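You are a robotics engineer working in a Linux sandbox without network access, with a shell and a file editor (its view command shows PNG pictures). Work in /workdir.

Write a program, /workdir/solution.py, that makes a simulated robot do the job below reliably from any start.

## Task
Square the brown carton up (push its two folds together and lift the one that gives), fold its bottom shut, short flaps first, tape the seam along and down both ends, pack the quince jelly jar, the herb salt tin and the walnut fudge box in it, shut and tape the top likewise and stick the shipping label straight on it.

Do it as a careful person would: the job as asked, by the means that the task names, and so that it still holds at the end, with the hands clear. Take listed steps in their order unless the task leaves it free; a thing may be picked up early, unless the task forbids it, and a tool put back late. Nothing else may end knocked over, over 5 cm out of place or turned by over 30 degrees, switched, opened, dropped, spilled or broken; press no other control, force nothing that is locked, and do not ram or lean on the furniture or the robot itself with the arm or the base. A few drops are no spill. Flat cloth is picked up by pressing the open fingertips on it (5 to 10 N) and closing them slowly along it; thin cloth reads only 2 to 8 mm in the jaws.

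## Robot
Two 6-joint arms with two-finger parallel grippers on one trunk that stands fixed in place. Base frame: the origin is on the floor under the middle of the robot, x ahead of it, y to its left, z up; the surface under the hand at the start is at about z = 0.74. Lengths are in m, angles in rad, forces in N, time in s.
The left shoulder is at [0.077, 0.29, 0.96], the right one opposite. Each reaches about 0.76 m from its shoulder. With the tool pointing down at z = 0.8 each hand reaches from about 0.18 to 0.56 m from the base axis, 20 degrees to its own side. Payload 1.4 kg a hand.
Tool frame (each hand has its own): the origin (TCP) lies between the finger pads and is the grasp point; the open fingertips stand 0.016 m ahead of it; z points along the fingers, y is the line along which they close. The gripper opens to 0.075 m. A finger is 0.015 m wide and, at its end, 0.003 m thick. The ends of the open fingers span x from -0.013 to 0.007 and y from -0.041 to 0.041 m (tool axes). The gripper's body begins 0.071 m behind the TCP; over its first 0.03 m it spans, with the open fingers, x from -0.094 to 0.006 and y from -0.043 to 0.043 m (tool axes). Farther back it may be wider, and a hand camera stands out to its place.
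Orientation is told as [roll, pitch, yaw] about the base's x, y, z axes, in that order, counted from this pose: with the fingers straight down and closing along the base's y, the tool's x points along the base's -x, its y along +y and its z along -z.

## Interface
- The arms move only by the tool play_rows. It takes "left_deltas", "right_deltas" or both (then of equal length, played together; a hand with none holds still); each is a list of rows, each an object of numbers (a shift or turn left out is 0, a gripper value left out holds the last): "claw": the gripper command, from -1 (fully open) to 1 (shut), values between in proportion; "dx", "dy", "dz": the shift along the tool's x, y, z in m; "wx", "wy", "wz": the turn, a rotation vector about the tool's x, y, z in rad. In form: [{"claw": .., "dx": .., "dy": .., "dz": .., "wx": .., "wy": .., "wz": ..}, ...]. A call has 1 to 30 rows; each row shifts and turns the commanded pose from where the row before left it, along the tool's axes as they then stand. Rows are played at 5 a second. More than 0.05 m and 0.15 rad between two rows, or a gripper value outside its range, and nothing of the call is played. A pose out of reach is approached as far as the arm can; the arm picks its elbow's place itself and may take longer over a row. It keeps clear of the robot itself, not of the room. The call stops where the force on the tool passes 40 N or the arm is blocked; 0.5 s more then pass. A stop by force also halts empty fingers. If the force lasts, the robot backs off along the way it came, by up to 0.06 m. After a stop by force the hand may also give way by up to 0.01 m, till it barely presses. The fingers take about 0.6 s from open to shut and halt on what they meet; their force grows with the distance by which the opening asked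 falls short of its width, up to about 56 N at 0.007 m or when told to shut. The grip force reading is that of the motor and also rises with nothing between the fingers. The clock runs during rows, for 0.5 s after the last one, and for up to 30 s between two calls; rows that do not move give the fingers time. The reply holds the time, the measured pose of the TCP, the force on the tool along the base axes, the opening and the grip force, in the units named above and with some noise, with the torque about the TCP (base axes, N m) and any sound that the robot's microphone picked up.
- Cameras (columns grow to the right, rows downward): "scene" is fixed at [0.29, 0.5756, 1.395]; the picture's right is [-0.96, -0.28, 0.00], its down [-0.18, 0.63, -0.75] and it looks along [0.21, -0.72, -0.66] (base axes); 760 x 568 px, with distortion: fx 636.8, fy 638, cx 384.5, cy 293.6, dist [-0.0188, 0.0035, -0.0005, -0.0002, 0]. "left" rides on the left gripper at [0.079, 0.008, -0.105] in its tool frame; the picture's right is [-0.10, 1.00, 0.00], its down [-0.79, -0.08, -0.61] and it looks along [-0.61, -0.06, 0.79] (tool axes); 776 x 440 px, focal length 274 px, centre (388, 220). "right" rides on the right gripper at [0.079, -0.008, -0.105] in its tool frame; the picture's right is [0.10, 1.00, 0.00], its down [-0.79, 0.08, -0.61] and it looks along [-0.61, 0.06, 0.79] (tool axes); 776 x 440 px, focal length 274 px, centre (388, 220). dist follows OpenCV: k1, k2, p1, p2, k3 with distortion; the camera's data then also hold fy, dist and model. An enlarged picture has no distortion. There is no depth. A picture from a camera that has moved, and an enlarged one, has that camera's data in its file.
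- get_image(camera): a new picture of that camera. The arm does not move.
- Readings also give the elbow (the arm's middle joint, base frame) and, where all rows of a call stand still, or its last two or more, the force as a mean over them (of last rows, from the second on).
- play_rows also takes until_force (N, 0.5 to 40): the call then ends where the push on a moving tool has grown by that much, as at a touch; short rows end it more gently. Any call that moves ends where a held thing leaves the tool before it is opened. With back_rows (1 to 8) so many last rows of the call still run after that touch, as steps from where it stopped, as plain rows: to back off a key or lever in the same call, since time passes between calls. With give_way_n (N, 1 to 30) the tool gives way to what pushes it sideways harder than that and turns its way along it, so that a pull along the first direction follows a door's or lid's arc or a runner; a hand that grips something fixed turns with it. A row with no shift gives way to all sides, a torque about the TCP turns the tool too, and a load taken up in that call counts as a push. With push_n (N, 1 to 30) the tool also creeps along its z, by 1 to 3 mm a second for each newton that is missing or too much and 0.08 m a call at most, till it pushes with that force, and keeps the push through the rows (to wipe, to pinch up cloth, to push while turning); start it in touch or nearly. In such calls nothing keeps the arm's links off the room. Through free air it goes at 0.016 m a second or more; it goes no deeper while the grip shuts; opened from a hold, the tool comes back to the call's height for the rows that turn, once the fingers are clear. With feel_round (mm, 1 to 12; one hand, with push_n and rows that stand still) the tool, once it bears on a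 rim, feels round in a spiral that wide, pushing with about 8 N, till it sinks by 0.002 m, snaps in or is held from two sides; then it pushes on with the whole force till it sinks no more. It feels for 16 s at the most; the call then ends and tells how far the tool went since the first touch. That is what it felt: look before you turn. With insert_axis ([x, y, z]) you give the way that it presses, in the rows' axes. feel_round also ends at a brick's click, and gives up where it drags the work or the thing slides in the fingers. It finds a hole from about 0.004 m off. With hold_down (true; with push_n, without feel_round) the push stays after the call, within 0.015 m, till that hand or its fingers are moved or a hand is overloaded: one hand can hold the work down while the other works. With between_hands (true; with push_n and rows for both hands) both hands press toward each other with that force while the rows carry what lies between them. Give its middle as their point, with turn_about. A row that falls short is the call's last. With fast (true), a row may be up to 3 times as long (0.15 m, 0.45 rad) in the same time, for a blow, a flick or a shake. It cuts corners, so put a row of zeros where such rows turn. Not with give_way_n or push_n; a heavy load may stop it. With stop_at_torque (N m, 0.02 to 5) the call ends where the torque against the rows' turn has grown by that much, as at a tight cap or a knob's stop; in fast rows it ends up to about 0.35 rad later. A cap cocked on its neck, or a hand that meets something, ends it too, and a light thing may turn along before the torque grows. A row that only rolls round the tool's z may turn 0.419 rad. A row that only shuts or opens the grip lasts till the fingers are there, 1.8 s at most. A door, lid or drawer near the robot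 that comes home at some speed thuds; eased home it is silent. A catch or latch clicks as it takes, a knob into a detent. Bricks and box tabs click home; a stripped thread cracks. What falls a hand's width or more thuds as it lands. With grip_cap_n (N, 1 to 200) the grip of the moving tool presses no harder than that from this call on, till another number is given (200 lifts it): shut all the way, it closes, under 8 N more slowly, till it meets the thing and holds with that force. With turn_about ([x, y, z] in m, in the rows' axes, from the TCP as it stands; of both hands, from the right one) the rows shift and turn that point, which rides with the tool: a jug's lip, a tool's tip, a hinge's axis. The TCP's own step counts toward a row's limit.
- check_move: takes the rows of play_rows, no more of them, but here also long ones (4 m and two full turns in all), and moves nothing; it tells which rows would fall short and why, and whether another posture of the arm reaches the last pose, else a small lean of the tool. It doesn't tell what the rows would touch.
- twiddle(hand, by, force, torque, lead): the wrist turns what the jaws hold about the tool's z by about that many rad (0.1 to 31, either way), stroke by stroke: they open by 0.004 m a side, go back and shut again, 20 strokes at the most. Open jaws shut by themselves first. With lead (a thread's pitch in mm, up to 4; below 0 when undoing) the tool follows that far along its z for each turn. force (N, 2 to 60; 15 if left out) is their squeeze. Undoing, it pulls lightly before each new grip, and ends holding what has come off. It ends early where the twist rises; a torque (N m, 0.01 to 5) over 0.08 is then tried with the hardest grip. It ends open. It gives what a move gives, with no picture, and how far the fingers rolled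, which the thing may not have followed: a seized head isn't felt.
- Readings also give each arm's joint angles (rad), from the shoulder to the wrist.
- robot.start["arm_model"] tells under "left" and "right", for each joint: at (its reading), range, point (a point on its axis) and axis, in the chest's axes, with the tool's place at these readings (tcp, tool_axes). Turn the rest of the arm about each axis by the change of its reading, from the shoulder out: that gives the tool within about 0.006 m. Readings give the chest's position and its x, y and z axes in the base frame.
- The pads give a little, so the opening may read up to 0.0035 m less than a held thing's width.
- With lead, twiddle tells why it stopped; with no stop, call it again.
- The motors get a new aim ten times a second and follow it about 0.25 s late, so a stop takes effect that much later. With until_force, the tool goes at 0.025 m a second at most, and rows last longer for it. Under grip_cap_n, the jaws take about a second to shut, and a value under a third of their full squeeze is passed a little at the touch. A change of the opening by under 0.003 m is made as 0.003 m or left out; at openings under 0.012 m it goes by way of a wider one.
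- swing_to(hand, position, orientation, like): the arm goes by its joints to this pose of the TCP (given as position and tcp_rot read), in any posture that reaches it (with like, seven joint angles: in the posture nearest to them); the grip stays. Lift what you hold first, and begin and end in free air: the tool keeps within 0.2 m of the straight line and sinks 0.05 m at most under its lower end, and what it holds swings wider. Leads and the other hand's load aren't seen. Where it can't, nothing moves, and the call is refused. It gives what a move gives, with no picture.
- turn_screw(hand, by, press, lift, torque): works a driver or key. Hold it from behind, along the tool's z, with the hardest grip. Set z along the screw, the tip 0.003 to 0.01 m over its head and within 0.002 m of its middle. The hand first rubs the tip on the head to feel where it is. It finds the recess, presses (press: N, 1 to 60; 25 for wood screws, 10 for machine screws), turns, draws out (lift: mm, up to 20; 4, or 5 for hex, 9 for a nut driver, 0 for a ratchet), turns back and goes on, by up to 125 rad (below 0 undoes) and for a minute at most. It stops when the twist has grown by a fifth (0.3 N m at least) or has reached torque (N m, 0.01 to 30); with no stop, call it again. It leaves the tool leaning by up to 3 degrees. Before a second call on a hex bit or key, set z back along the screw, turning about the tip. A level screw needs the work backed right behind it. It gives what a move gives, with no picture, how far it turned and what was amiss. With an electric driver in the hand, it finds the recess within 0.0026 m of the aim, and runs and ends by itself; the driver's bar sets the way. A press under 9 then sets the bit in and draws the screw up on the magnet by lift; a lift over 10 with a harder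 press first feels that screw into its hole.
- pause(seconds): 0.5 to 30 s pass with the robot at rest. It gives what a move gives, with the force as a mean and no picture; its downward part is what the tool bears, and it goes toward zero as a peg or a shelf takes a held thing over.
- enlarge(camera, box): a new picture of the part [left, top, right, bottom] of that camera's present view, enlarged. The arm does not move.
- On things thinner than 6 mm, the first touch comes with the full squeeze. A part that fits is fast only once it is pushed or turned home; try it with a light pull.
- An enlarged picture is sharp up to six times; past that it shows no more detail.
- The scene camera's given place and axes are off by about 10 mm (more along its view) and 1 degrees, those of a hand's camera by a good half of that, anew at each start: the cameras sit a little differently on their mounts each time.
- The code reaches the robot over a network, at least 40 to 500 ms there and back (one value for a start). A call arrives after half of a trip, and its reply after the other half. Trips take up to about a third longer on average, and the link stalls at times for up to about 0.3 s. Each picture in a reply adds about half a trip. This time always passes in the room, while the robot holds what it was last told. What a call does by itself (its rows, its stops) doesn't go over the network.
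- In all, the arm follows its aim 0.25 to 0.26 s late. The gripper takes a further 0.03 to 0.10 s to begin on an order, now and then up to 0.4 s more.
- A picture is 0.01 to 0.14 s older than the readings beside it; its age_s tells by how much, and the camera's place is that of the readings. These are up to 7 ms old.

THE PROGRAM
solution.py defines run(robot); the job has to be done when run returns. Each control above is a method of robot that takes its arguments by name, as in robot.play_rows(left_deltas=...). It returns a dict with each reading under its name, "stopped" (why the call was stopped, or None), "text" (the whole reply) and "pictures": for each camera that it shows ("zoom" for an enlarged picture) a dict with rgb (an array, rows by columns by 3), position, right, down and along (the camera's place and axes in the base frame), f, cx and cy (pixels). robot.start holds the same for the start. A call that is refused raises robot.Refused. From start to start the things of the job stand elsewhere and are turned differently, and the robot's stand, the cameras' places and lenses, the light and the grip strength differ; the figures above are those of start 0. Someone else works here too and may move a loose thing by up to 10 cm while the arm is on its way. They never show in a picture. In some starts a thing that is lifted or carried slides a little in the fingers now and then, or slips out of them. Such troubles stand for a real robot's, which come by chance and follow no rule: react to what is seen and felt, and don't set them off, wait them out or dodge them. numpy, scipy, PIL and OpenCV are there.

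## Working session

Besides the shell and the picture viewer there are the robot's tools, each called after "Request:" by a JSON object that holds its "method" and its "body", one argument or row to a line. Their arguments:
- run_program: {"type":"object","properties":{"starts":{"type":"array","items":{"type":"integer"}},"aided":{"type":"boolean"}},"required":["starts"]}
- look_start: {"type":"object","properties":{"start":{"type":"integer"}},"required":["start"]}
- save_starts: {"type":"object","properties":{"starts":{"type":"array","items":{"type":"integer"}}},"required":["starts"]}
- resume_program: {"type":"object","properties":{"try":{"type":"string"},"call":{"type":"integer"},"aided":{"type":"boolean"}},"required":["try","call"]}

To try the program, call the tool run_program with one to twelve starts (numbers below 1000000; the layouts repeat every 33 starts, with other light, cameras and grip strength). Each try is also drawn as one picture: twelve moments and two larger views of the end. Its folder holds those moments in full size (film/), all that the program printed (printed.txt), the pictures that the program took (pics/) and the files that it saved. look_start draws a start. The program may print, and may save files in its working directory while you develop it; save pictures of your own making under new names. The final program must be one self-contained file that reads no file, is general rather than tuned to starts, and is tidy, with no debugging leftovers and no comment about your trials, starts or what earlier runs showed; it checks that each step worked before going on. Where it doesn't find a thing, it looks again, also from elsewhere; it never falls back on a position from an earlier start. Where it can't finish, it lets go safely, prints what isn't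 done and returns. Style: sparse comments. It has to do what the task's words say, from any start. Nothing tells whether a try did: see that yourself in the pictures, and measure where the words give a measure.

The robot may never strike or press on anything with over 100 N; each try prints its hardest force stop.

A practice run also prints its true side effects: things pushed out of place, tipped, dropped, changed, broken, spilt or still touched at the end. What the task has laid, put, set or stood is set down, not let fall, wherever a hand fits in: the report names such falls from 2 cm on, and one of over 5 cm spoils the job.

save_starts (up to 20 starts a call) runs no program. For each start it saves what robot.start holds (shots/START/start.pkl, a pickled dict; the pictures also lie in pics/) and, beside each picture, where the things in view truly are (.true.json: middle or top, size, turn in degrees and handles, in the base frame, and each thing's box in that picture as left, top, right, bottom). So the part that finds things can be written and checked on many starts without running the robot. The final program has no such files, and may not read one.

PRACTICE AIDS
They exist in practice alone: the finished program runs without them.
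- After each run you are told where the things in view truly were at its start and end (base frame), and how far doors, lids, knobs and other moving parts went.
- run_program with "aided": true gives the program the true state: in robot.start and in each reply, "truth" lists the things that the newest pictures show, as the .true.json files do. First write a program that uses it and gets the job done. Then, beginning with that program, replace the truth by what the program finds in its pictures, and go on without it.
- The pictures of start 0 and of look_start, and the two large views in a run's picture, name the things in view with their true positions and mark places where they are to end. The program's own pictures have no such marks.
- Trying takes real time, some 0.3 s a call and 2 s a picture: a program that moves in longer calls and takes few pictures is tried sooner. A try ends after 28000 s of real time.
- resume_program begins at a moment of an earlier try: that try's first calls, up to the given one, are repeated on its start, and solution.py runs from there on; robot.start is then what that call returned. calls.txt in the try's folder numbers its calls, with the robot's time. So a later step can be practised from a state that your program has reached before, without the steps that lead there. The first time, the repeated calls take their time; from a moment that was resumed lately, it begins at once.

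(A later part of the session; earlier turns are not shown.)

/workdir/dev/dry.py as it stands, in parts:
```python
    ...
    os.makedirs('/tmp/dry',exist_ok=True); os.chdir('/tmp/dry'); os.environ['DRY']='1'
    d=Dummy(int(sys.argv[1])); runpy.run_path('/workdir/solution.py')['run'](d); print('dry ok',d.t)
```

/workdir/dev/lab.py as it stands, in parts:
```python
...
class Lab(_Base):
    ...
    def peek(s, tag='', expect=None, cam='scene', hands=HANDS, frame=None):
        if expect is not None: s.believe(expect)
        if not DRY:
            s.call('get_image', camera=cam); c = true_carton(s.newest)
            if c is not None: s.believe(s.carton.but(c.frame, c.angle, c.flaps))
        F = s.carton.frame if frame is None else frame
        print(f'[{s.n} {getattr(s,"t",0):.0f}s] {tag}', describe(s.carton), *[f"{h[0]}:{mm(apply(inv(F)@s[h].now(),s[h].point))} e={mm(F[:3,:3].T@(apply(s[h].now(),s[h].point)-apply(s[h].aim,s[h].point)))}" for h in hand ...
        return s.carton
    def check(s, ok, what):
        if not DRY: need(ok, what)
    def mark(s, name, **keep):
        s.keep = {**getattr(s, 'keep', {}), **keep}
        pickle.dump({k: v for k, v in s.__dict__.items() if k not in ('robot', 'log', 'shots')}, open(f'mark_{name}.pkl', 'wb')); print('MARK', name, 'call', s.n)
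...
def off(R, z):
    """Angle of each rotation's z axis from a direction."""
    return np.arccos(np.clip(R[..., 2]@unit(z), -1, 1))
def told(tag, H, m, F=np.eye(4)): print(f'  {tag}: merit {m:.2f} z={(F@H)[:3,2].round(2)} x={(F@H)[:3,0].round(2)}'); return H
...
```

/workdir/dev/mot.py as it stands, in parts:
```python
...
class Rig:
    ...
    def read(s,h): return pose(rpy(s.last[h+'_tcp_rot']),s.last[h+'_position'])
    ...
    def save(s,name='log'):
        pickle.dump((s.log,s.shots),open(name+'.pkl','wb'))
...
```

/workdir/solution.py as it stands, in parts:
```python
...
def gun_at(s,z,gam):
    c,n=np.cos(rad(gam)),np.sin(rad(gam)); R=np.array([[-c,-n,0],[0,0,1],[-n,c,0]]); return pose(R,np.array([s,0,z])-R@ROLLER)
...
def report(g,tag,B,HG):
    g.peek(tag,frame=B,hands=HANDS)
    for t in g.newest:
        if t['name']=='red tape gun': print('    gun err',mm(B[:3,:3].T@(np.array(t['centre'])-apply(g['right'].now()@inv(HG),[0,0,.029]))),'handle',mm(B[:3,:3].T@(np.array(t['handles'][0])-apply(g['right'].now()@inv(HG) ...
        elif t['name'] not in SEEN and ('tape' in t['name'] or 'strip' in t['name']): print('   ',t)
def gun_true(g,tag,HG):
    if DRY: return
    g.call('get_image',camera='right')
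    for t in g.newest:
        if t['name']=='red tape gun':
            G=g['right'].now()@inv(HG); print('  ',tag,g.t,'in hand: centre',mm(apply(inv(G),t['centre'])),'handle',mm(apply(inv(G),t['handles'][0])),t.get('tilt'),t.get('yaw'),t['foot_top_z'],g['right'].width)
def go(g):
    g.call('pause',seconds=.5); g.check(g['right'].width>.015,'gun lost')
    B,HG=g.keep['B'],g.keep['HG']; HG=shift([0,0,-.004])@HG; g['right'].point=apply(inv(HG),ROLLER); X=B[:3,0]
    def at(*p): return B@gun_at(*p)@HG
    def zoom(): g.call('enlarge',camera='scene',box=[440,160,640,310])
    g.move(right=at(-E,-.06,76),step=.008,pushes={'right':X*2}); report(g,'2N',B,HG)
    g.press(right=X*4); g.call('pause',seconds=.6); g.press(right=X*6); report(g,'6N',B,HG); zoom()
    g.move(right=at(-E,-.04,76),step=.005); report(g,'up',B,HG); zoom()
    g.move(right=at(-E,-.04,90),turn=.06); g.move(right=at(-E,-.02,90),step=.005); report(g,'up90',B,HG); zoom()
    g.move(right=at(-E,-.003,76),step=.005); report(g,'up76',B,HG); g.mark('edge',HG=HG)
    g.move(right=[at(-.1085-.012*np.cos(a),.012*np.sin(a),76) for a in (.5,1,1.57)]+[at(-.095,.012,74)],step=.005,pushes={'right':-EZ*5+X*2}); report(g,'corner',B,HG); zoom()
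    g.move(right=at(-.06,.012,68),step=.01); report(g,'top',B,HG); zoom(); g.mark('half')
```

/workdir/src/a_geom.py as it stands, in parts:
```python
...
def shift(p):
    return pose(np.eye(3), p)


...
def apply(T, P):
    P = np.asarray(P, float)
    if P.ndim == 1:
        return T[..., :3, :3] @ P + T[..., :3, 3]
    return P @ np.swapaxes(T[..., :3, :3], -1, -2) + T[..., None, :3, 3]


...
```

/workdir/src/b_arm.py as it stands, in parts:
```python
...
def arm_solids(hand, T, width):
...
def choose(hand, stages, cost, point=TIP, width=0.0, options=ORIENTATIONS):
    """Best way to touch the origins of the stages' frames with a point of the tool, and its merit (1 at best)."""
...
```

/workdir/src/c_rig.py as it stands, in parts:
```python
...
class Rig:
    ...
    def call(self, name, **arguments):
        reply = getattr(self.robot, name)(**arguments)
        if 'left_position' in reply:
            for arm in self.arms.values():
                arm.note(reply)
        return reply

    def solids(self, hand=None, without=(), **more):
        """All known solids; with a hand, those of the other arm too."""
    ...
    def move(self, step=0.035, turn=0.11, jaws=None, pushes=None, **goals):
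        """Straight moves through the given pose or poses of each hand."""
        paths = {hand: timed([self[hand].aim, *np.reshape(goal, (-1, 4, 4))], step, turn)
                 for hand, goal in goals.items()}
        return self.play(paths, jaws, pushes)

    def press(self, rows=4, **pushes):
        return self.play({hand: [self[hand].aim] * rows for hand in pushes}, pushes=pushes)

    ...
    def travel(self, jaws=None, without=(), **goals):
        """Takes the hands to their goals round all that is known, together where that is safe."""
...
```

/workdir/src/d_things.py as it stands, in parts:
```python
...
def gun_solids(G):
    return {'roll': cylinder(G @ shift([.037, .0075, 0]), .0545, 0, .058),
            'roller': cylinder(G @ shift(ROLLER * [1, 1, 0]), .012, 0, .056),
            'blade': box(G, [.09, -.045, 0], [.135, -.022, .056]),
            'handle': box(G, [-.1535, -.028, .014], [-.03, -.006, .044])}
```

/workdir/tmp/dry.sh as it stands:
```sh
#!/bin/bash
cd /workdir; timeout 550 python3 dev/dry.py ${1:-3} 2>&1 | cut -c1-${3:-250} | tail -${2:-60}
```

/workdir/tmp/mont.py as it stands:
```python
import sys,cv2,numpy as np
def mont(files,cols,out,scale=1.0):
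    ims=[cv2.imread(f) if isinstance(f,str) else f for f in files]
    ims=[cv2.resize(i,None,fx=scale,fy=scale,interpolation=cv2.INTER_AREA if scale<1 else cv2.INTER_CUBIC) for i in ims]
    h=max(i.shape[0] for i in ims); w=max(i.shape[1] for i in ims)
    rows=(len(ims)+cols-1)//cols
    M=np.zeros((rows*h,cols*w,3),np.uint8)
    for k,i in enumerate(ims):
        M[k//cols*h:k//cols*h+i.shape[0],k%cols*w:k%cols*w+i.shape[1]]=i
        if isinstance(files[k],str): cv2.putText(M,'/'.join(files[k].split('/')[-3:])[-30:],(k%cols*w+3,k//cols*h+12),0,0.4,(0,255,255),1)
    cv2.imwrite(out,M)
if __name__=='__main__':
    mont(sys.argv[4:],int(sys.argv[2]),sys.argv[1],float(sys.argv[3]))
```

Request:
{"method": "resume_program", "body": {
  "try": "058_start3",
  "call": 144,
  "aided": true
}}

```text
start 3: the program ran to its end; ended at 261 s after 23 calls; force stops 0; side effects: parcel back bottom is still touched; parcel front bottom is still touched; parcel gun is still touched; picture: runs/059_start3/film.png
truly, at the start (base frame, m): brown carton middle [0.445, -0.167, 0.742], turned -90.0 degrees; quince jelly jar middle [0.446, 0.01, 0.777], turned -90.0 degrees; brown carton inside top [0.398, -0.167, 0.816], turned -90.0 degrees; herb salt tin middle [0.446, 0.11, 0.77], turned -90.0 degrees; walnut fudge box middle [0.317, 0.093, 0.758], turned 64.0 degrees; shipping label middle [0.559, 0.05, 0.815], turned -90.0 degrees; brown carton left bottom flap middle [0.359, -0.135, 0.748], turned to 0.0 degrees (shut 90.0, open 0.0); brown carton front bottom flap middle [0.355, -0.167, 0.742], turned to 0.0 degrees (shut 90.0, open 0.0); brown carton left wall middle [0.445, -0.135, 0.748], turned to 2.0 degrees (shut 90.0, open 0.0); brown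 carton back bottom flap middle [0.355, -0.312, 0.751], turned to 0.0 degrees (shut 90.0, open 0.0); brown carton right bottom flap middle [0.359, -0.345, 0.744], turned to -0.0 degrees (shut 90.0, open 0.0); brown carton back wall middle [0.445, -0.312, 0.751], turned to 178.0 degrees (shut 90.0, open 0.0); brown carton left top flap middle [0.532, -0.135, 0.748], turned to 0.0 degrees (shut 90.0, open 0.0); brown carton front top flap middle [0.536, -0.167, 0.742], turned to 0.0 degrees (shut 90.0, open 0.0); brown carton right wall middle [0.445, -0.345, 0.744], turned to 2.0 degrees (shut 90.0, open 0.0); label stand middle [0.589, 0.05, 0.777], turned -90.0 degrees
truly, at the end (base frame, m): brown carton middle [0.461, -0.089, 0.866], turned 130.0 degrees; brown carton inside top [0.404, -0.136, 0.914], turned 130.0 degrees; walnut fudge box middle [0.317, 0.093, 0.758], turned 64.0 degrees; shipping label middle [0.559, 0.05, 0.815], turned -90.0 degrees; brown carton back bottom flap middle [0.371, -0.155, 0.919], turned to 90.3 degrees (shut 90.0, open 0.0); brown carton front bottom flap middle [0.433, -0.112, 0.92], turned to 90.1 degrees (shut 90.0, open 0.0); brown carton left bottom flap middle [0.448, -0.186, 0.916], turned to 90.0 degrees (shut 90.0, open 0.0); red tape gun middle [0.461, -0.235, 1.052], turned -62.0 degrees; brown carton right bottom flap middle [0.356, -0.081, 0.916], turned to 90.0 degrees (shut 90.0, open 0.0); brown carton back wall middle [0.343, -0.179, 0.866], turned to 92.7 degrees (shut 90.0, open 0.0); brown carton left wall middle [0.471, -0.216, 0.866], turned to 87.3 degrees (shut 90.0, open 0.0); brown carton right wall middle [0.333, -0.052, 0.866], turned to 87.3 degrees (shut 90.0, open 0.0); brown carton back top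 flap middle [0.343, -0.179, 0.776], turned to 0.6 degrees (shut 90.0, open 0.0); brown carton left top flap middle [0.471, -0.216, 0.78], turned to -1.3 degrees (shut 90.0, open 0.0); label stand middle [0.589, 0.05, 0.777], turned -90.0 degrees; carton leaflet middle [0.805, -0.24, 0.873], turned -90.0 degrees
truly, parts that move: brown carton left bottom flap turns from 90 (shut) to 0 (open) degrees: 0 at the start, 0 to 90 on the way, 90 at the end; brown carton front bottom flap turns from 90 (shut) to 0 (open) degrees: 0 at the start, 0 to 90.1 on the way, 90.1 at the end; brown carton left wall turns from 90 (shut) to 0 (open) degrees: 2 at the start, 2 to 87.8 on the way, 87.3 at the end; brown carton back bottom flap turns from 90 (shut) to 0 (open) degrees: 0 at the start, 0 to 90.3 on the way, 90.3 at the end; brown carton right bottom flap turns from 90 (shut) to 0 (open) degrees: -0 at the start, -0 to 90 on the way, 90 at the end; brown carton back wall turns from 90 (shut) to 0 (open) degrees: 178 at the start, 92.2 to 178 on the way, 92.7 at the end; brown carton left top flap turns from 90 (shut) to 0 (open) degrees: 0 at the start, -1.3 to 0 on the way, -1.3 at the end; brown carton front top flap turns from 90 (shut) to 0 (open) degrees: 0 at the start, 0 to 0 on the way, 0 at the end
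[147 237s] 2N mid=[ 439 -180  866] x=[-0.62  0.78  0.  ] y=[ 0.  0. -1.] wall=87.8 bb=90 fb=90 lb=90 rb=90 l:[37  1 -4] e=[-2  2 -4] r:[-124    2  -62] e=[-3  2 -2]
    gun err [ 3  2 -2] handle [ 3  6 -2] 92 [0.842, 1.172]
[151 242s] 6N mid=[ 427 -161  866] x=[-0.66  0.75  0.  ] y=[-0.  0. -1.] wall=87.8 bb=90 fb=90 lb=90 rb=90 l:[37  1 -4] e=[-2  2 -4] r:[-104    0  -64] e=[16  0 -4]
    gun err [ 5  1 -1] handle [ 5  6 -2] 92 [0.841, 1.168]
[154 245s] up mid=[ 419 -152  866] x=[-0.67  0.75  0.  ] y=[ 0.  0. -1.] wall=87.8 bb=90 fb=90 lb=90 rb=90 l:[37  1 -4] e=[-2  2 -4] r:[-86   5 -54] e=[ 34   5 -14]
    gun err [ 2  2 -1] handle [ 3  6 -2] 91 [0.852, 1.175]
  TEXT 156 heard: rip
[158 250s] up90 mid=[ 419 -152  866] x=[-0.67  0.75  0.  ] y=[ 0.  0. -1.] wall=87.8 bb=90 fb=90 lb=90 rb=90 l:[37  1 -4] e=[-3  2 -4] r:[-86   6 -28] e=[34  6 -8]
    gun err [2 2 1] handle [3 6 1] 92 [0.871, 1.189]
  TEXT 160 heard: rip
[161 254s] up76 mid=[ 419 -152  866] x=[-0.67  0.75  0.  ] y=[ 0.  0. -1.] wall=87.8 bb=90 fb=90 lb=90 rb=90 l:[37  1 -5] e=[-3  2 -5] r:[-86   5 -13] e=[ 34   5 -10]
    gun err [ 1  2 -1] handle [ 3  6 -2] 91 [0.892, 1.216]
MARK edge call 161
[163 257s] corner mid=[ 419 -152  866] x=[-0.67  0.75  0.  ] y=[ 0.  0. -1.] wall=87.8 bb=90 fb=90 lb=90 rb=90 l:[37  1 -5] e=[-3  2 -5] r:[-88  21 -16] e=[  7  21 -28]
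    gun err [ 3  2 -2] handle [ 4  5 -2] 88 [0.887, 1.217]
[166 260s] top mid=[ 402 -134  866] x=[-0.64  0.77  0.  ] y=[-0.  0. -1.] wall=87.3 bb=90 fb=90 lb=90 rb=90 l:[37  1 -5] e=[-3  2 -5] r:[-60  29 -17] e=[  0  29 -29]
    gun err [ 2  2 -2] handle [ 4  5 -3] 86 [0.885, 1.219]
MARK half call 167
```

```bash
cd /workdir; python tmp/mont.py tmp/a.png 3 0.6 runs/059_start3/pics/*_zoom.png
```

```text
(no output)
```

View /workdir/tmp/a.png

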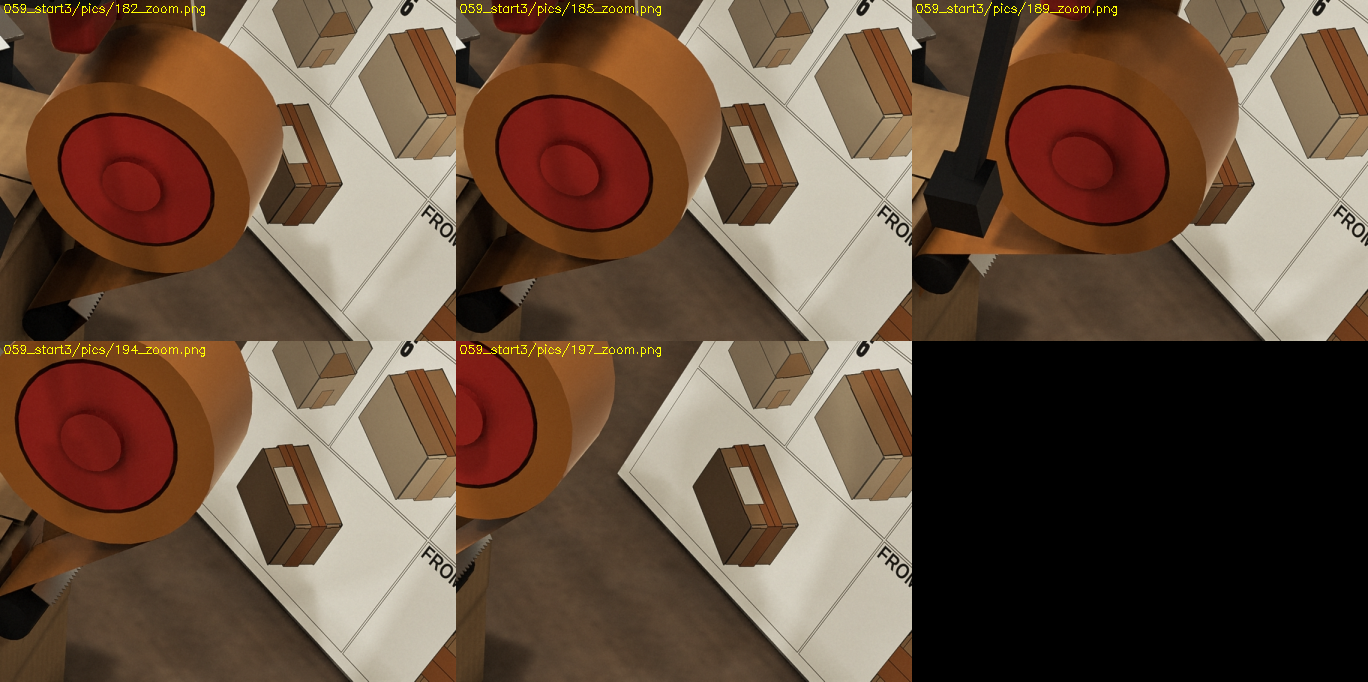

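```bash
cd /workdir; ls runs/059_start3/pics/*scene.png; python - <<'E'
from PIL import Image
import glob
fs=sorted(glob.glob('/workdir/runs/059_start3/pics/*scene.png'))[-4:]
W=Image.new('RGB',(1400,700))
for i,f in enumerate(fs):
    im=Image.open(f).crop((400,200,500,340)).resize((350,490),Image.LANCZOS); im=im.point(lambda v:min(255,int(v*1.8))); W.paste(im,(350*i,0))
W.crop((0,0,1400,490)).save('/workdir/tmp/a.png')
E
```

```text
runs/059_start3/pics/174_scene.png
runs/059_start3/pics/177_scene.png
runs/059_start3/pics/181_scene.png
runs/059_start3/pics/184_scene.png
runs/059_start3/pics/188_scene.png
runs/059_start3/pics/191_scene.png
runs/059_start3/pics/193_scene.png
runs/059_start3/pics/196_scene.png
```

View /workdir/tmp/a.png

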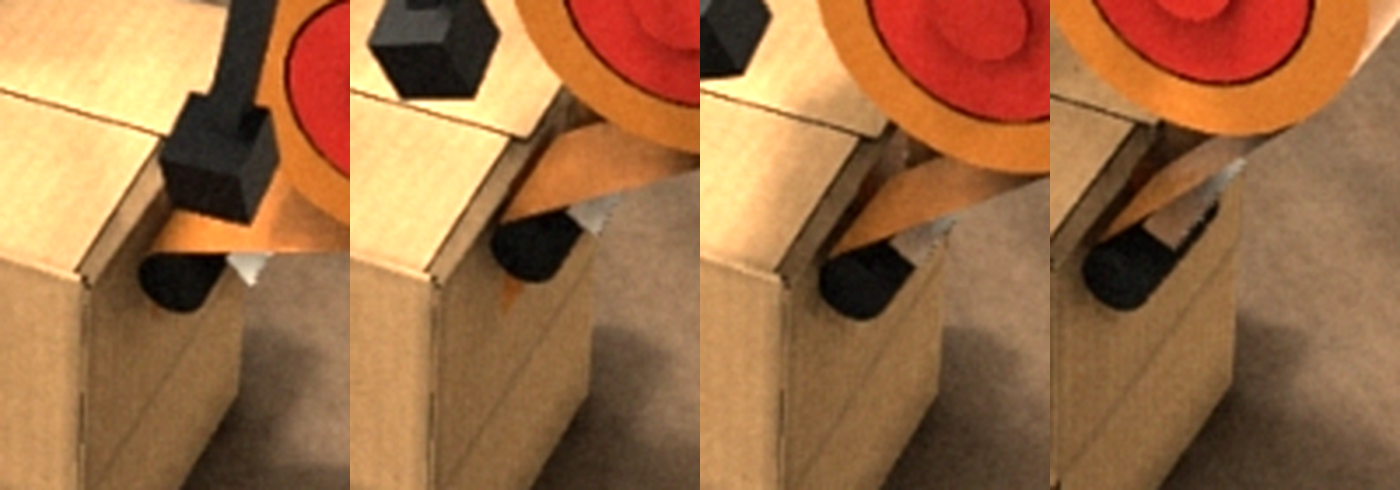

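```bash
cd /workdir
python - <<'E'
s=open('solution.py').read()
i=s.index("def go(g):")
s=s[:i]+'''def go(g):
    g.call('pause',seconds=.5); g.check(g['right'].width>.015,'gun lost')
    B,HG=g.keep['B'],g.keep['HG']; HG=shift([0,0,-.004])@HG; g['right'].point=apply(inv(HG),ROLLER); X=B[:3,0]
    def at(*p): return B@gun_at(*p)@HG
    def zoom(): g.call('enlarge',camera='scene',box=[380,170,560,330])
    g.move(right=at(-E-.02,-.07,92)); g.move(right=at(-E,-.07,92),step=.008,pushes={'right':X*1}); report(g,'1N',B,HG)
    z=-.07
    for f in (1,1.7,2.4,3.1):
        g.press(right=X*f); z+=.008; g.move(right=at(-E,z,92),step=.004); report(g,f'{f}N',B,HG)
    g.move(right=at(-E,-.003,88),step=.005); report(g,'up',B,HG); zoom(); g.mark('edge',HG=HG)
    for a in (.4,.8,1.2,1.57): g.move(right=at(-.1085-.012*np.cos(a),.012*np.sin(a),86),step=.003,pushes={'right':3*(X*np.cos(a)-EZ*np.sin(a))+.5*(X*np.sin(a)+EZ*np.cos(a))}); g.peek('corner',frame=B,hands=['right'])
    g.move(right=at(-.095,.012,80),step=.005,pushes={'right':-EZ*6+X*.5}); report(g,'on',B,HG)
    g.move(right=at(-.06,.012,68),step=.01); report(g,'top',B,HG); zoom(); g.mark('half')
'''
open('solution.py','w').write(s)
E
bash tmp/dry.sh 3 40 | grep -v 'gun err' | cut -c1-20,140-260
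```

```text
  CLOSE 147 {'r:left
[147 4s] 1N mid=[ 43[-123  -20  -40] e=[ -2 -20  30]
  CLOSE 148 {'r:left
  CLOSE 149 {'r:left
[149 7s] 1N mid=[ 43[-125  -21  -23] e=[ -4 -21  39]
  CLOSE 150 {'r:left
  CLOSE 151 {'r:left
[151 10s] 1.7N mid=[ r:[-111  -18  -17] e=[  9 -18  37]
  CLOSE 152 {'r:left
  CLOSE 153 {'r:left
[153 14s] 2.4N mid=[ r:[-98 -16 -11] e=[ 23 -16  35]
  CLOSE 154 {'r:left
  CLOSE 155 {'r:left
[155 17s] 3.1N mid=[ r:[-85 -12  -4] e=[ 36 -12  34]
  CLOSE 156 {'r:left
[156 20s] up mid=[ 4:[-90 -14  30] e=[ 30 -14  33]
MARK edge call 157
  CLOSE 158 {'r:(fro
[158 22s] corner mid
  CLOSE 159 {'r:left
[159 23s] corner mid
  CLOSE 160 {'r:(fro
[160 25s] corner mid
  CLOSE 161 {'r:(fro
[161 26s] corner mid3]
  CLOSE 162 {'r:(fro
[162 29s] on mid=[ 4:[-88   8   4] e=[ 7  8 -8]
  CLOSE 163 {'r:(fro
[163 32s] top mid=[ r:[-48  12  -1] e=[ 12  12 -13]
MARK half call 164
dry ok 31.6
```

Request:
{"method": "resume_program", "body": {
  "try": "058_start3",
  "call": 144,
  "aided": true
}}

```text
start 3: the program ran to its end; ended at 271 s after 32 calls; force stops 0; side effects: parcel back bottom is still touched; parcel front bottom is still touched; parcel gun is still touched; picture: runs/060_start3/film.png
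truly, at the start (base frame, m): brown carton middle [0.445, -0.167, 0.742], turned -90.0 degrees; quince jelly jar middle [0.446, 0.01, 0.777], turned -90.0 degrees; brown carton inside top [0.398, -0.167, 0.816], turned -90.0 degrees; herb salt tin middle [0.446, 0.11, 0.77], turned -90.0 degrees; walnut fudge box middle [0.317, 0.093, 0.758], turned 64.0 degrees; shipping label middle [0.559, 0.05, 0.815], turned -90.0 degrees; brown carton left bottom flap middle [0.359, -0.135, 0.748], turned to 0.0 degrees (shut 90.0, open 0.0); brown carton front bottom flap middle [0.355, -0.167, 0.742], turned to 0.0 degrees (shut 90.0, open 0.0); brown carton left wall middle [0.445, -0.135, 0.748], turned to 2.0 degrees (shut 90.0, open 0.0); brown carton back bottom flap middle [0.355, -0.312, 0.751], turned to 0.0 degrees (shut 90.0, open 0.0); brown carton right bottom flap middle [0.359, -0.345, 0.744], turned to -0.0 degrees (shut 90.0, open 0.0); brown carton back wall middle [0.445, -0.312, 0.751], turned to 178.0 degrees (shut 90.0, open 0.0); brown carton left top flap middle [0.532, -0.135, 0.748], turned to 0.0 degrees (shut 90.0, open 0.0); brown carton front top flap middle [0.536, -0.167, 0.742], turned to 0.0 degrees (shut 90.0, open 0.0); brown carton right wall middle [0.445, -0.345, 0.744], turned to 2.0 degrees (shut 90.0, open 0.0); label stand middle [0.589, 0.05, 0.777], turned -90.0 degrees
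truly, at the end (base frame, m): brown carton middle [0.498, -0.135, 0.866], turned 129.0 degrees; brown carton inside top [0.44, -0.182, 0.914], turned 129.0 degrees; herb salt tin middle [0.446, 0.11, 0.77], turned -90.0 degrees; walnut fudge box middle [0.317, 0.093, 0.758], turned 64.0 degrees; shipping label middle [0.559, 0.05, 0.815], turned -90.0 degrees; brown carton right bottom flap middle [0.394, -0.126, 0.916], turned to 90.0 degrees (shut 90.0, open 0.0); brown carton back bottom flap middle [0.407, -0.201, 0.919], turned to 90.3 degrees (shut 90.0, open 0.0); brown carton front bottom flap middle [0.469, -0.159, 0.919], turned to 90.3 degrees (shut 90.0, open 0.0); red tape gun middle [0.469, -0.224, 1.083], turned -46.0 degrees; brown carton right wall middle [0.372, -0.096, 0.866], turned to 87.9 degrees (shut 90.0, open 0.0); brown carton back wall middle [0.379, -0.224, 0.866], turned to 92.1 degrees (shut 90.0, open 0.0); brown carton left bottom flap middle [0.483, -0.234, 0.916], turned to 90.0 degrees (shut 90.0, open 0.0); brown carton left wall middle [0.505, -0.263, 0.866], turned to 87.9 degrees (shut 90.0, open 0.0); brown carton back top flap middle [0.379, -0.224, 0.776], turned to 0.5 degrees (shut 90.0, open 0.0); brown carton left top flap middle [0.505, -0.264, 0.78], turned to -1.3 degrees (shut 90.0, open 0.0); label stand middle [0.589, 0.05, 0.777], turned -90.0 degrees
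truly, parts that move: brown carton left bottom flap turns from 90 (shut) to 0 (open) degrees: 0 at the start, 0 to 90 on the way, 90 at the end; brown carton front bottom flap turns from 90 (shut) to 0 (open) degrees: 0 at the start, 0 to 90.3 on the way, 90.3 at the end; brown carton left wall turns from 90 (shut) to 0 (open) degrees: 2 at the start, 2 to 87.9 on the way, 87.9 at the end; brown carton back bottom flap turns from 90 (shut) to 0 (open) degrees: 0 at the start, 0 to 90.3 on the way, 90.3 at the end; brown carton right bottom flap turns from 90 (shut) to 0 (open) degrees: -0 at the start, -0 to 90 on the way, 90 at the end; brown carton back wall turns from 90 (shut) to 0 (open) degrees: 178 at the start, 92.1 to 178 on the way, 92.1 at the end; brown carton left top flap turns from 90 (shut) to 0 (open) degrees: 0 at the start, -1.3 to 0 on the way, -1.3 at the end; brown carton front top flap turns from 90 (shut) to 0 (open) degrees: 0 at the start, 0 to 0 on the way, 0 at the end
[148 239s] 1N mid=[ 439 -180  866] x=[-0.62  0.78  0.  ] y=[ 0.  0. -1.] wall=87.8 bb=90 fb=90 lb=90 rb=90 l:[37  1 -5] e=[-2  2 -5] r:[-124    0  -71] e=[-4  0 -1]
    gun err [ 3  2 -1] handle [ 3  6 -2] 93 [0.832, 1.146]
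[151 242s] 1N mid=[ 439 -180  866] x=[-0.62  0.78  0.  ] y=[ 0.  0. -1.] wall=87.8 bb=90 fb=90 lb=90 rb=90 l:[37  1 -4] e=[-2  2 -4] r:[-124    0  -66] e=[-4  0 -4]
    gun err [3 2 0] handle [ 3  6 -1] 93 [0.837, 1.151]
[154 246s] 1.7N mid=[ 439 -180  866] x=[-0.62  0.78  0.  ] y=[ 0.  0. -1.] wall=87.8 bb=90 fb=90 lb=90 rb=90 l:[37  1 -4] e=[-2  2 -4] r:[-124    0  -59] e=[-3  0 -5]
    gun err [ 3  2 -1] handle [ 3  6 -1] 93 [0.844, 1.158]
[157 249s] 2.4N mid=[ 439 -180  866] x=[-0.62  0.78  0.  ] y=[ 0.  0. -1.] wall=87.8 bb=90 fb=90 lb=90 rb=90 l:[37  1 -4] e=[-3  2 -4] r:[-123    0  -51] e=[-2  0 -5]
    gun err [2 2 0] handle [ 3  7 -1] 93 [0.852, 1.166]
[160 253s] 3.1N mid=[ 439 -180  866] x=[-0.62  0.78  0.  ] y=[ 0.  0. -1.] wall=87.8 bb=90 fb=90 lb=90 rb=90 l:[37  1 -4] e=[-3  2 -4] r:[-122    0  -44] e=[-1  0 -6]
    gun err [ 2  2 -1] handle [ 2  7 -1] 92 [0.859, 1.173]
[162 256s] up mid=[ 439 -180  866] x=[-0.62  0.78  0.  ] y=[ 0.  0. -1.] wall=87.8 bb=90 fb=90 lb=90 rb=90 l:[37  1 -4] e=[-3  2 -4] r:[-122    0   -7] e=[-1  0 -4]
    gun err [ 2  3 -1] handle [ 3  6 -2] 93 [0.9, 1.213]
MARK edge call 163
  TEXT 164 heard: rip
[165 259s] corner mid=[ 439 -180  866] x=[-0.62  0.78  0.  ] y=[ 0.  0. -1.] wall=87.8 bb=90 fb=90 lb=90 rb=90 r:[-116   -3    6] e=[ 3 -3  1]
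[167 261s] corner mid=[ 439 -180  866] x=[-0.62  0.78  0.  ] y=[ 0.  0. -1.] wall=87.8 bb=90 fb=90 lb=90 rb=90 r:[-116   -2    5] e=[ 0 -2 -3]
[169 263s] corner mid=[ 439 -180  866] x=[-0.62  0.78  0.  ] y=[ 0.  0. -1.] wall=87.8 bb=90 fb=90 lb=90 rb=90 r:[-117    3    5] e=[-4  3 -6]
[171 264s] corner mid=[ 439 -180  866] x=[-0.62  0.78  0.  ] y=[ 0.  0. -1.] wall=87.8 bb=90 fb=90 lb=90 rb=90 r:[-117    5    5] e=[-9  5 -7]
[173 268s] on mid=[ 439 -180  866] x=[-0.62  0.78  0.  ] y=[ 0.  0. -1.] wall=87.8 bb=90 fb=90 lb=90 rb=90 l:[36  1 -4] e=[-3  2 -4] r:[-116    8    4] e=[-21   8  -8]
    gun err [2 2 0] handle [ 4  6 -1] 91 [0.911, 1.239]
  TEXT 174 heard: rip
[175 271s] top mid=[ 439 -180  866] x=[-0.62  0.78  0.  ] y=[ 0.  0. -1.] wall=87.9 bb=90 fb=90 lb=90 rb=90 l:[37  1 -5] e=[-3  2 -5] r:[-64   3  12] e=[-4  3  0]
    gun err [4 1 0] handle [ 5  5 -2] 92 [0.917, 1.25]
MARK half call 176
```

```bash
cd /workdir; python tmp/mont.py tmp/a.png 2 0.9 runs/060_start3/pics/*_zoom.png
```

```text
(no output)
```

View /workdir/tmp/a.png

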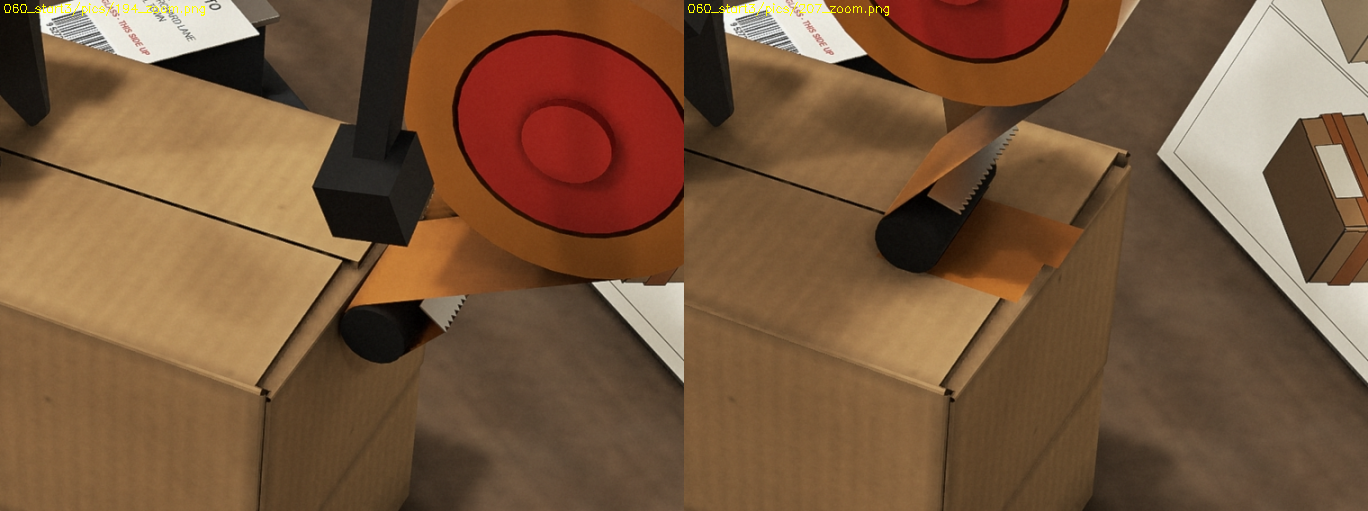

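```bash
cd /workdir
python - <<'E'
s=open('solution.py').read()
i=s.index("def gun_true")
s=s[:i]+'''def go(g):
    g.call('pause',seconds=.5); g.check(g['right'].width>.015,'gun lost')
    B,HG=g.keep['B'],g.keep['HG']; HG=shift([0,0,-.004])@HG; g['right'].point=apply(inv(HG),ROLLER); X=B[:3,0]; L=g['left']
    def at(*p): return B@gun_at(*p)@HG
    def zoom(b=[380,170,560,330]): g.call('enlarge',camera='scene',box=b)
    def to(s,z,gam,fx,fz,step=.01): g.check(not g.move(right=at(s,z,gam),step=step,pushes={'right':X*fx+EZ*fz}),'cut')
    g.press(left=-EZ*18)
    g.move(right=at(-E-.02,-.075,92)); to(-E,-.075,92,3,0); report(g,'3N',B,HG)
    z=-.075
    for f in (3.8,4.6,5.4,6.2):
        g.press(right=X*f); z+=.008; g.move(right=at(-E,z,92),step=.004); g.peek(f'{f}N',frame=B)
    g.press(right=X*2.5); to(-E,-.008,88,2.5,.5,.006); g.peek('up',frame=B); zoom()
    to(-E,.004,86,1.2,.5); to(-E+.005,.014,85,1,0); to(-.095,.013,82,.8,-2); g.peek('over',frame=B); g.press(right=X*.5-EZ*6)
    to(-.06,.012,68,.5,-6); report(g,'top',B,HG); zoom(); g.mark('half',HG=HG); go2(g)
def go2(g):
    B,HG=g.keep['B'],g.keep['HG']; X=B[:3,0]; L=g['left']; c=g.carton
    def at(*p): return B@gun_at(*p)@HG
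    def zoom(b=[300,130,520,310]): g.call('enlarge',camera='scene',box=b)
    def to(s,z,gam,fx,fz,step=.01): g.check(not g.move(right=at(s,z,gam),step=step,pushes={'right':X*fx+EZ*fz}),'cut')
    def with_gun(p,**k): return {**g.solids(**k),**gun_solids(B@gun_at(*p)),**arm_solids('right',at(*p),.022)}
    P0=B@shift([-.01,-.05,0]); LATE=[(.09,.012,34),(E,0,30),(E,-.06,30),(E,-.06,60)]
    H,m=choose('left',[(P0,with_gun(p)) for p in LATE]+[(shift(EZ*.04)@P0,with_gun(LATE[0]))],lambda R:off(B[:3,:3]@R,-EZ)*.6); told('press',H,m,P0)
    wait=shift(B[:3,1]*-.07+EZ*.05)@P0@H
    g.press(left=0*EZ); g.move(left=shift(EZ*.03)@L.aim); L.point=TIP; g.travel(left=wait,jaws={'left':0}); g.peek('left off',frame=B)
    for s_,gam in ((0,54),(.05,42),(.09,34)): to(s_,.012,gam,.5,-6,.012); g.peek('lid',frame=B,hands=['right'])
    g.move(left=shift(EZ*.02)@P0@H); g.move(left=P0@H,step=.01,pushes={'left':-EZ*3}); g.press(left=-EZ*14); g.peek('left on',frame=B); g.mark('late')
    to(.108,.012,31,.3,-2); to(E,.003,30,-.3,-1); to(E,-.012,30,-2,-1); g.peek('corner',frame=B); to(E,-.035,30,-2,-1); g.peek('2N',frame=B); g.press(right=-X*4.5-EZ); to(E,-.06,30,-4.5,-1); report(g,'down',B,HG); g.mark('down')
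    for gam in (40,50,60):
        to(E,-.06,gam,-3,-1); g.peek(f'turn {gam}',frame=B)
    to(E,-.07,60,-3,-1); to(E+.03,-.07,60,0,0); report(g,'away',B,HG); zoom(); g.call('get_image',camera='left')
'''
open('solution.py','w').write(s)
E
bash tmp/dry.sh 3 60 | grep -v 'gun err' | sed -e 's/mid=.*rb=90//' 
```

```text
  CLOSE 146 {'l:(front, bottom)': 0, 'l:(right, bottom)': 2, 'l:(back, bottom)': 0}
  CLOSE 148 {'r:left': 0}
[148 5s] 3N  l:[ 157   -1 -138] e=[ 118    0 -138] r:[-85 -12 -51] e=[ 35 -12  24]
  CLOSE 149 {'r:left': 0}
  CLOSE 150 {'r:left': 0}
[150 9s] 3.8N  l:[ 157   -1 -138] e=[ 118    0 -138] r:[-73 -10 -35] e=[ 48 -10  32]
  CLOSE 151 {'r:left': 0}
  CLOSE 152 {'r:left': 0}
[152 12s] 4.6N  l:[ 157   -1 -138] e=[ 118    0 -138] r:[-58  -7 -27] e=[63 -7 32]
  CLOSE 153 {'r:left': 0}
  CLOSE 154 {'r:left': 0}
[154 15s] 5.4N  l:[ 157   -1 -138] e=[ 118    0 -138] r:[-43  -3 -19] e=[77 -3 32]
  CLOSE 155 {'r:left': 0}
  CLOSE 156 {'r:left': 0}
[156 18s] 6.2N  l:[ 157   -1 -138] e=[ 118    0 -138] r:[-29   2 -10] e=[92  2 33]
  CLOSE 157 {'r:left': 0}
  CLOSE 158 {'r:left': 0, 'r:(left, bottom)': 1}
[158 22s] up  l:[ 157   -1 -138] e=[ 118    0 -138] r:[-102  -18   30] e=[ 18 -18  38]
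  CLOSE 160 {'r:left': 0, 'r:(left, bottom)': 0}
  CLOSE 161 {'r:(left, bottom)': 3}
  CLOSE 162 {'r:(front, bottom)': 1, 'r:(back, bottom)': 1}
[162 27s] over  l:[ 157   -1 -138] e=[ 118    0 -138] r:[-101  -14   34] e=[ -6 -14  21]
  CLOSE 163 {'r:(front, bottom)': 1, 'r:(back, bottom)': 1}
  CLOSE 164 {'r:(front, bottom)': 0, 'r:(back, bottom)': 0, 'r:(left, bottom)': 3}
[164 32s] top  l:[ 157   -1 -138] e=[ 118    0 -138] r:[-48  12  -1] e=[ 12  12 -13]
MARK half call 165
  press: merit 0.81 z=[ 0.2  -0.8  -0.57] x=[-0.65  0.32 -0.69]
  CLOSE 166 {'l:(front, bottom)': 0, 'l:(right, bottom)': 2, 'l:(back, bottom)': 0}
FAILED the left hand cannot reach
Traceback (most recent call last):
  File "/workdir/dev/dry.py", line 38, in <module>
    d=Dummy(int(sys.argv[1])); runpy.run_path('/workdir/solution.py')['run'](d); print('dry ok',d.t)
                               ~~~~~~~~~~~~~~~~~~~~~~~~~~~~~~~~~~~~~~~~~~~~~^^^
  File "/workdir/solution.py", line 3, in run
    def run(robot): start(robot,go,'/workdir/runs/058_start3/mark_ready.pkl')
                    ~~~~~^^^^^^^^^^^^^^^^^^^^^^^^^^^^^^^^^^^^^^^^^^^^^^^^^^^^
  File "/workdir/dev/lab.py", line 84, in start
    try: go(g)
         ~~^^^
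  File "/workdir/solution.py", line 32, in go
    to(-.06,.012,68,.5,-6); report(g,'top',B,HG); zoom(); g.mark('half',HG=HG); go2(g)
                                                                                ~~~^^^
  File "/workdir/solution.py", line 42, in go2
    g.press(left=0*EZ); g.move(left=shift(EZ*.03)@L.aim); L.point=TIP; g.travel(left=wait,jaws={'left':0}); g.peek('left off',frame=B)
                                                                       ~~~~~~~~^^^^^^^^^^^^^^^^^^^^^^^^^^^
  File "/workdir/src/c_rig.py", line 161, in travel
    path = self.path_to(hand, goal, jaws.get(hand, self[hand].jaws), self.solids(hand, without))
  File "/workdir/src/c_rig.py", line 145, in path_to
    need(margin > 0, f'the {hand} hand cannot reach')
    ~~~~^^^^^^^^^^^^^^^^^^^^^^^^^^^^^^^^^^^^^^^^^^^^^
  File "/workdir/src/a_geom.py", line 20, in need
    raise Failed(what)
lab.Failed: the left hand cannot reach
```

```bash
cd /workdir; python - <<'E'
s=open('solution.py').read()
s=s.replace("+[(shift(EZ*.04)@P0,with_gun(LATE[0]))],","+[(W0,with_gun(p)) for p in PATH[4:7]],")
s=s.replace("P0=B@shift([-.01,-.05,0]);","P0=B@shift([-.01,-.05,0]); W0=B@shift([.0,-.12,.02]);")
s=s.replace("wait=shift(B[:3,1]*-.07+EZ*.05)@P0@H","wait=W0@H")
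open('solution.py','w').write(s)
E
bash tmp/dry.sh 3 60 | grep -v 'gun err' | sed -e 's/mid=.*rb=90//' | tail -32
```

```text
[168 39s] left off  l:[   0 -125   12] e=[ 0 -5 -8] r:[-48  12  -1] e=[ 12  12 -13]
  CLOSE 169 {'r:(front, bottom)': 0, 'r:(back, bottom)': 0, 'r:(left, bottom)': 3}
[169 42s] lid  r:[11  8 -1] e=[ 11   8 -13]
  CLOSE 170 {'r:(front, bottom)': 0, 'r:(right, bottom)': 3, 'r:(back, bottom)': 0}
[170 45s] lid  r:[62  0 -9] e=[ 12   0 -21]
  CLOSE 171 {'r:(front, bottom)': 0, 'r:(right, bottom)': 3, 'r:(back, bottom)': 0}
[171 47s] lid  r:[111 -12   2] e=[ 21 -12 -10]
  CLOSE 172 {'l:load': -42}
  CLOSE 173 {'l:(front, bottom)': 0, 'l:load': -42}
  CLOSE 174 {'l:(front, bottom)': 0, 'l:load': -42}
[174 52s] left on  l:[  62  -51 -119] e=[  72   -1 -119] r:[111 -12   2] e=[ 21 -12 -10]
MARK late call 174
  CLOSE 175 {'r:(front, bottom)': 0, 'r:(back, bottom)': 0}
  CLOSE 176 {'r:right': 2, 'r:(right, bottom)': 2, 'r:(back, bottom)': 1}
  CLOSE 177 {'r:right': 0, 'r:(right, bottom)': 1}
[177 57s] corner  l:[  62  -51 -119] e=[  72   -1 -119] r:[100  14   4] e=[-21  14  16]
  CLOSE 178 {'r:right': 0}
[178 59s] 2N  l:[  62  -51 -119] e=[  72   -1 -119] r:[ 99  15 -20] e=[-21  15  15]
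  CLOSE 179 {'r:right': 0}
  CLOSE 180 {'r:right': 0}
[180 62s] down  l:[  62  -51 -119] e=[  72   -1 -119] r:[ 79  31 -35] e=[-41  31  25]
MARK down call 180
  CLOSE 181 {'r:right': 0}
[181 64s] turn 40  l:[  62  -51 -119] e=[  72   -1 -119] r:[ 94   8 -30] e=[-27   8  30]
  CLOSE 182 {'r:right': 0}
[182 66s] turn 50  l:[  62  -51 -119] e=[  72   -1 -119] r:[ 90   3 -29] e=[-30   3  31]
  CLOSE 183 {'r:right': 0}
[183 68s] turn 60  l:[  62  -51 -119] e=[  72   -1 -119] r:[ 88  -5 -26] e=[-32  -5  34]
  CLOSE 184 {'r:(front, bottom)': 2, 'r:right': 0, 'r:(back, bottom)': 2}
  CLOSE 185 {'r:(front, bottom)': 2, 'r:right': 3, 'r:(back, bottom)': 2}
[185 71s] away  l:[  62  -51 -119] e=[  72   -1 -119] r:[153 -22 -45] e=[  2 -22  25]
dry ok 71.10000000000002
```

```bash
cd /workdir; bash tmp/dry.sh 3 60 | grep -A3 'press:'
```

```text
  press: merit 0.47 z=[ 0.23 -0.54 -0.81] x=[-0.46 -0.79  0.4 ]
  CLOSE 166 {'l:(front, bottom)': 0, 'l:(right, bottom)': 2, 'l:(back, bottom)': 0}
[168 39s] left off mid=[ 439 -180  866] x=[-0.62  0.78  0.  ] y=[ 0.  0. -1.] wall=87.8 bb=90 fb=90 lb=90 rb=90 l:[   0 -125   12] e=[ 0 -5 -8] r:[-48  12  -1] e=[ 12  12 -13]
  CLOSE 169 {'r:(front, bottom)': 0, 'r:(back, bottom)': 0, 'r:(left, bottom)': 3}
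```

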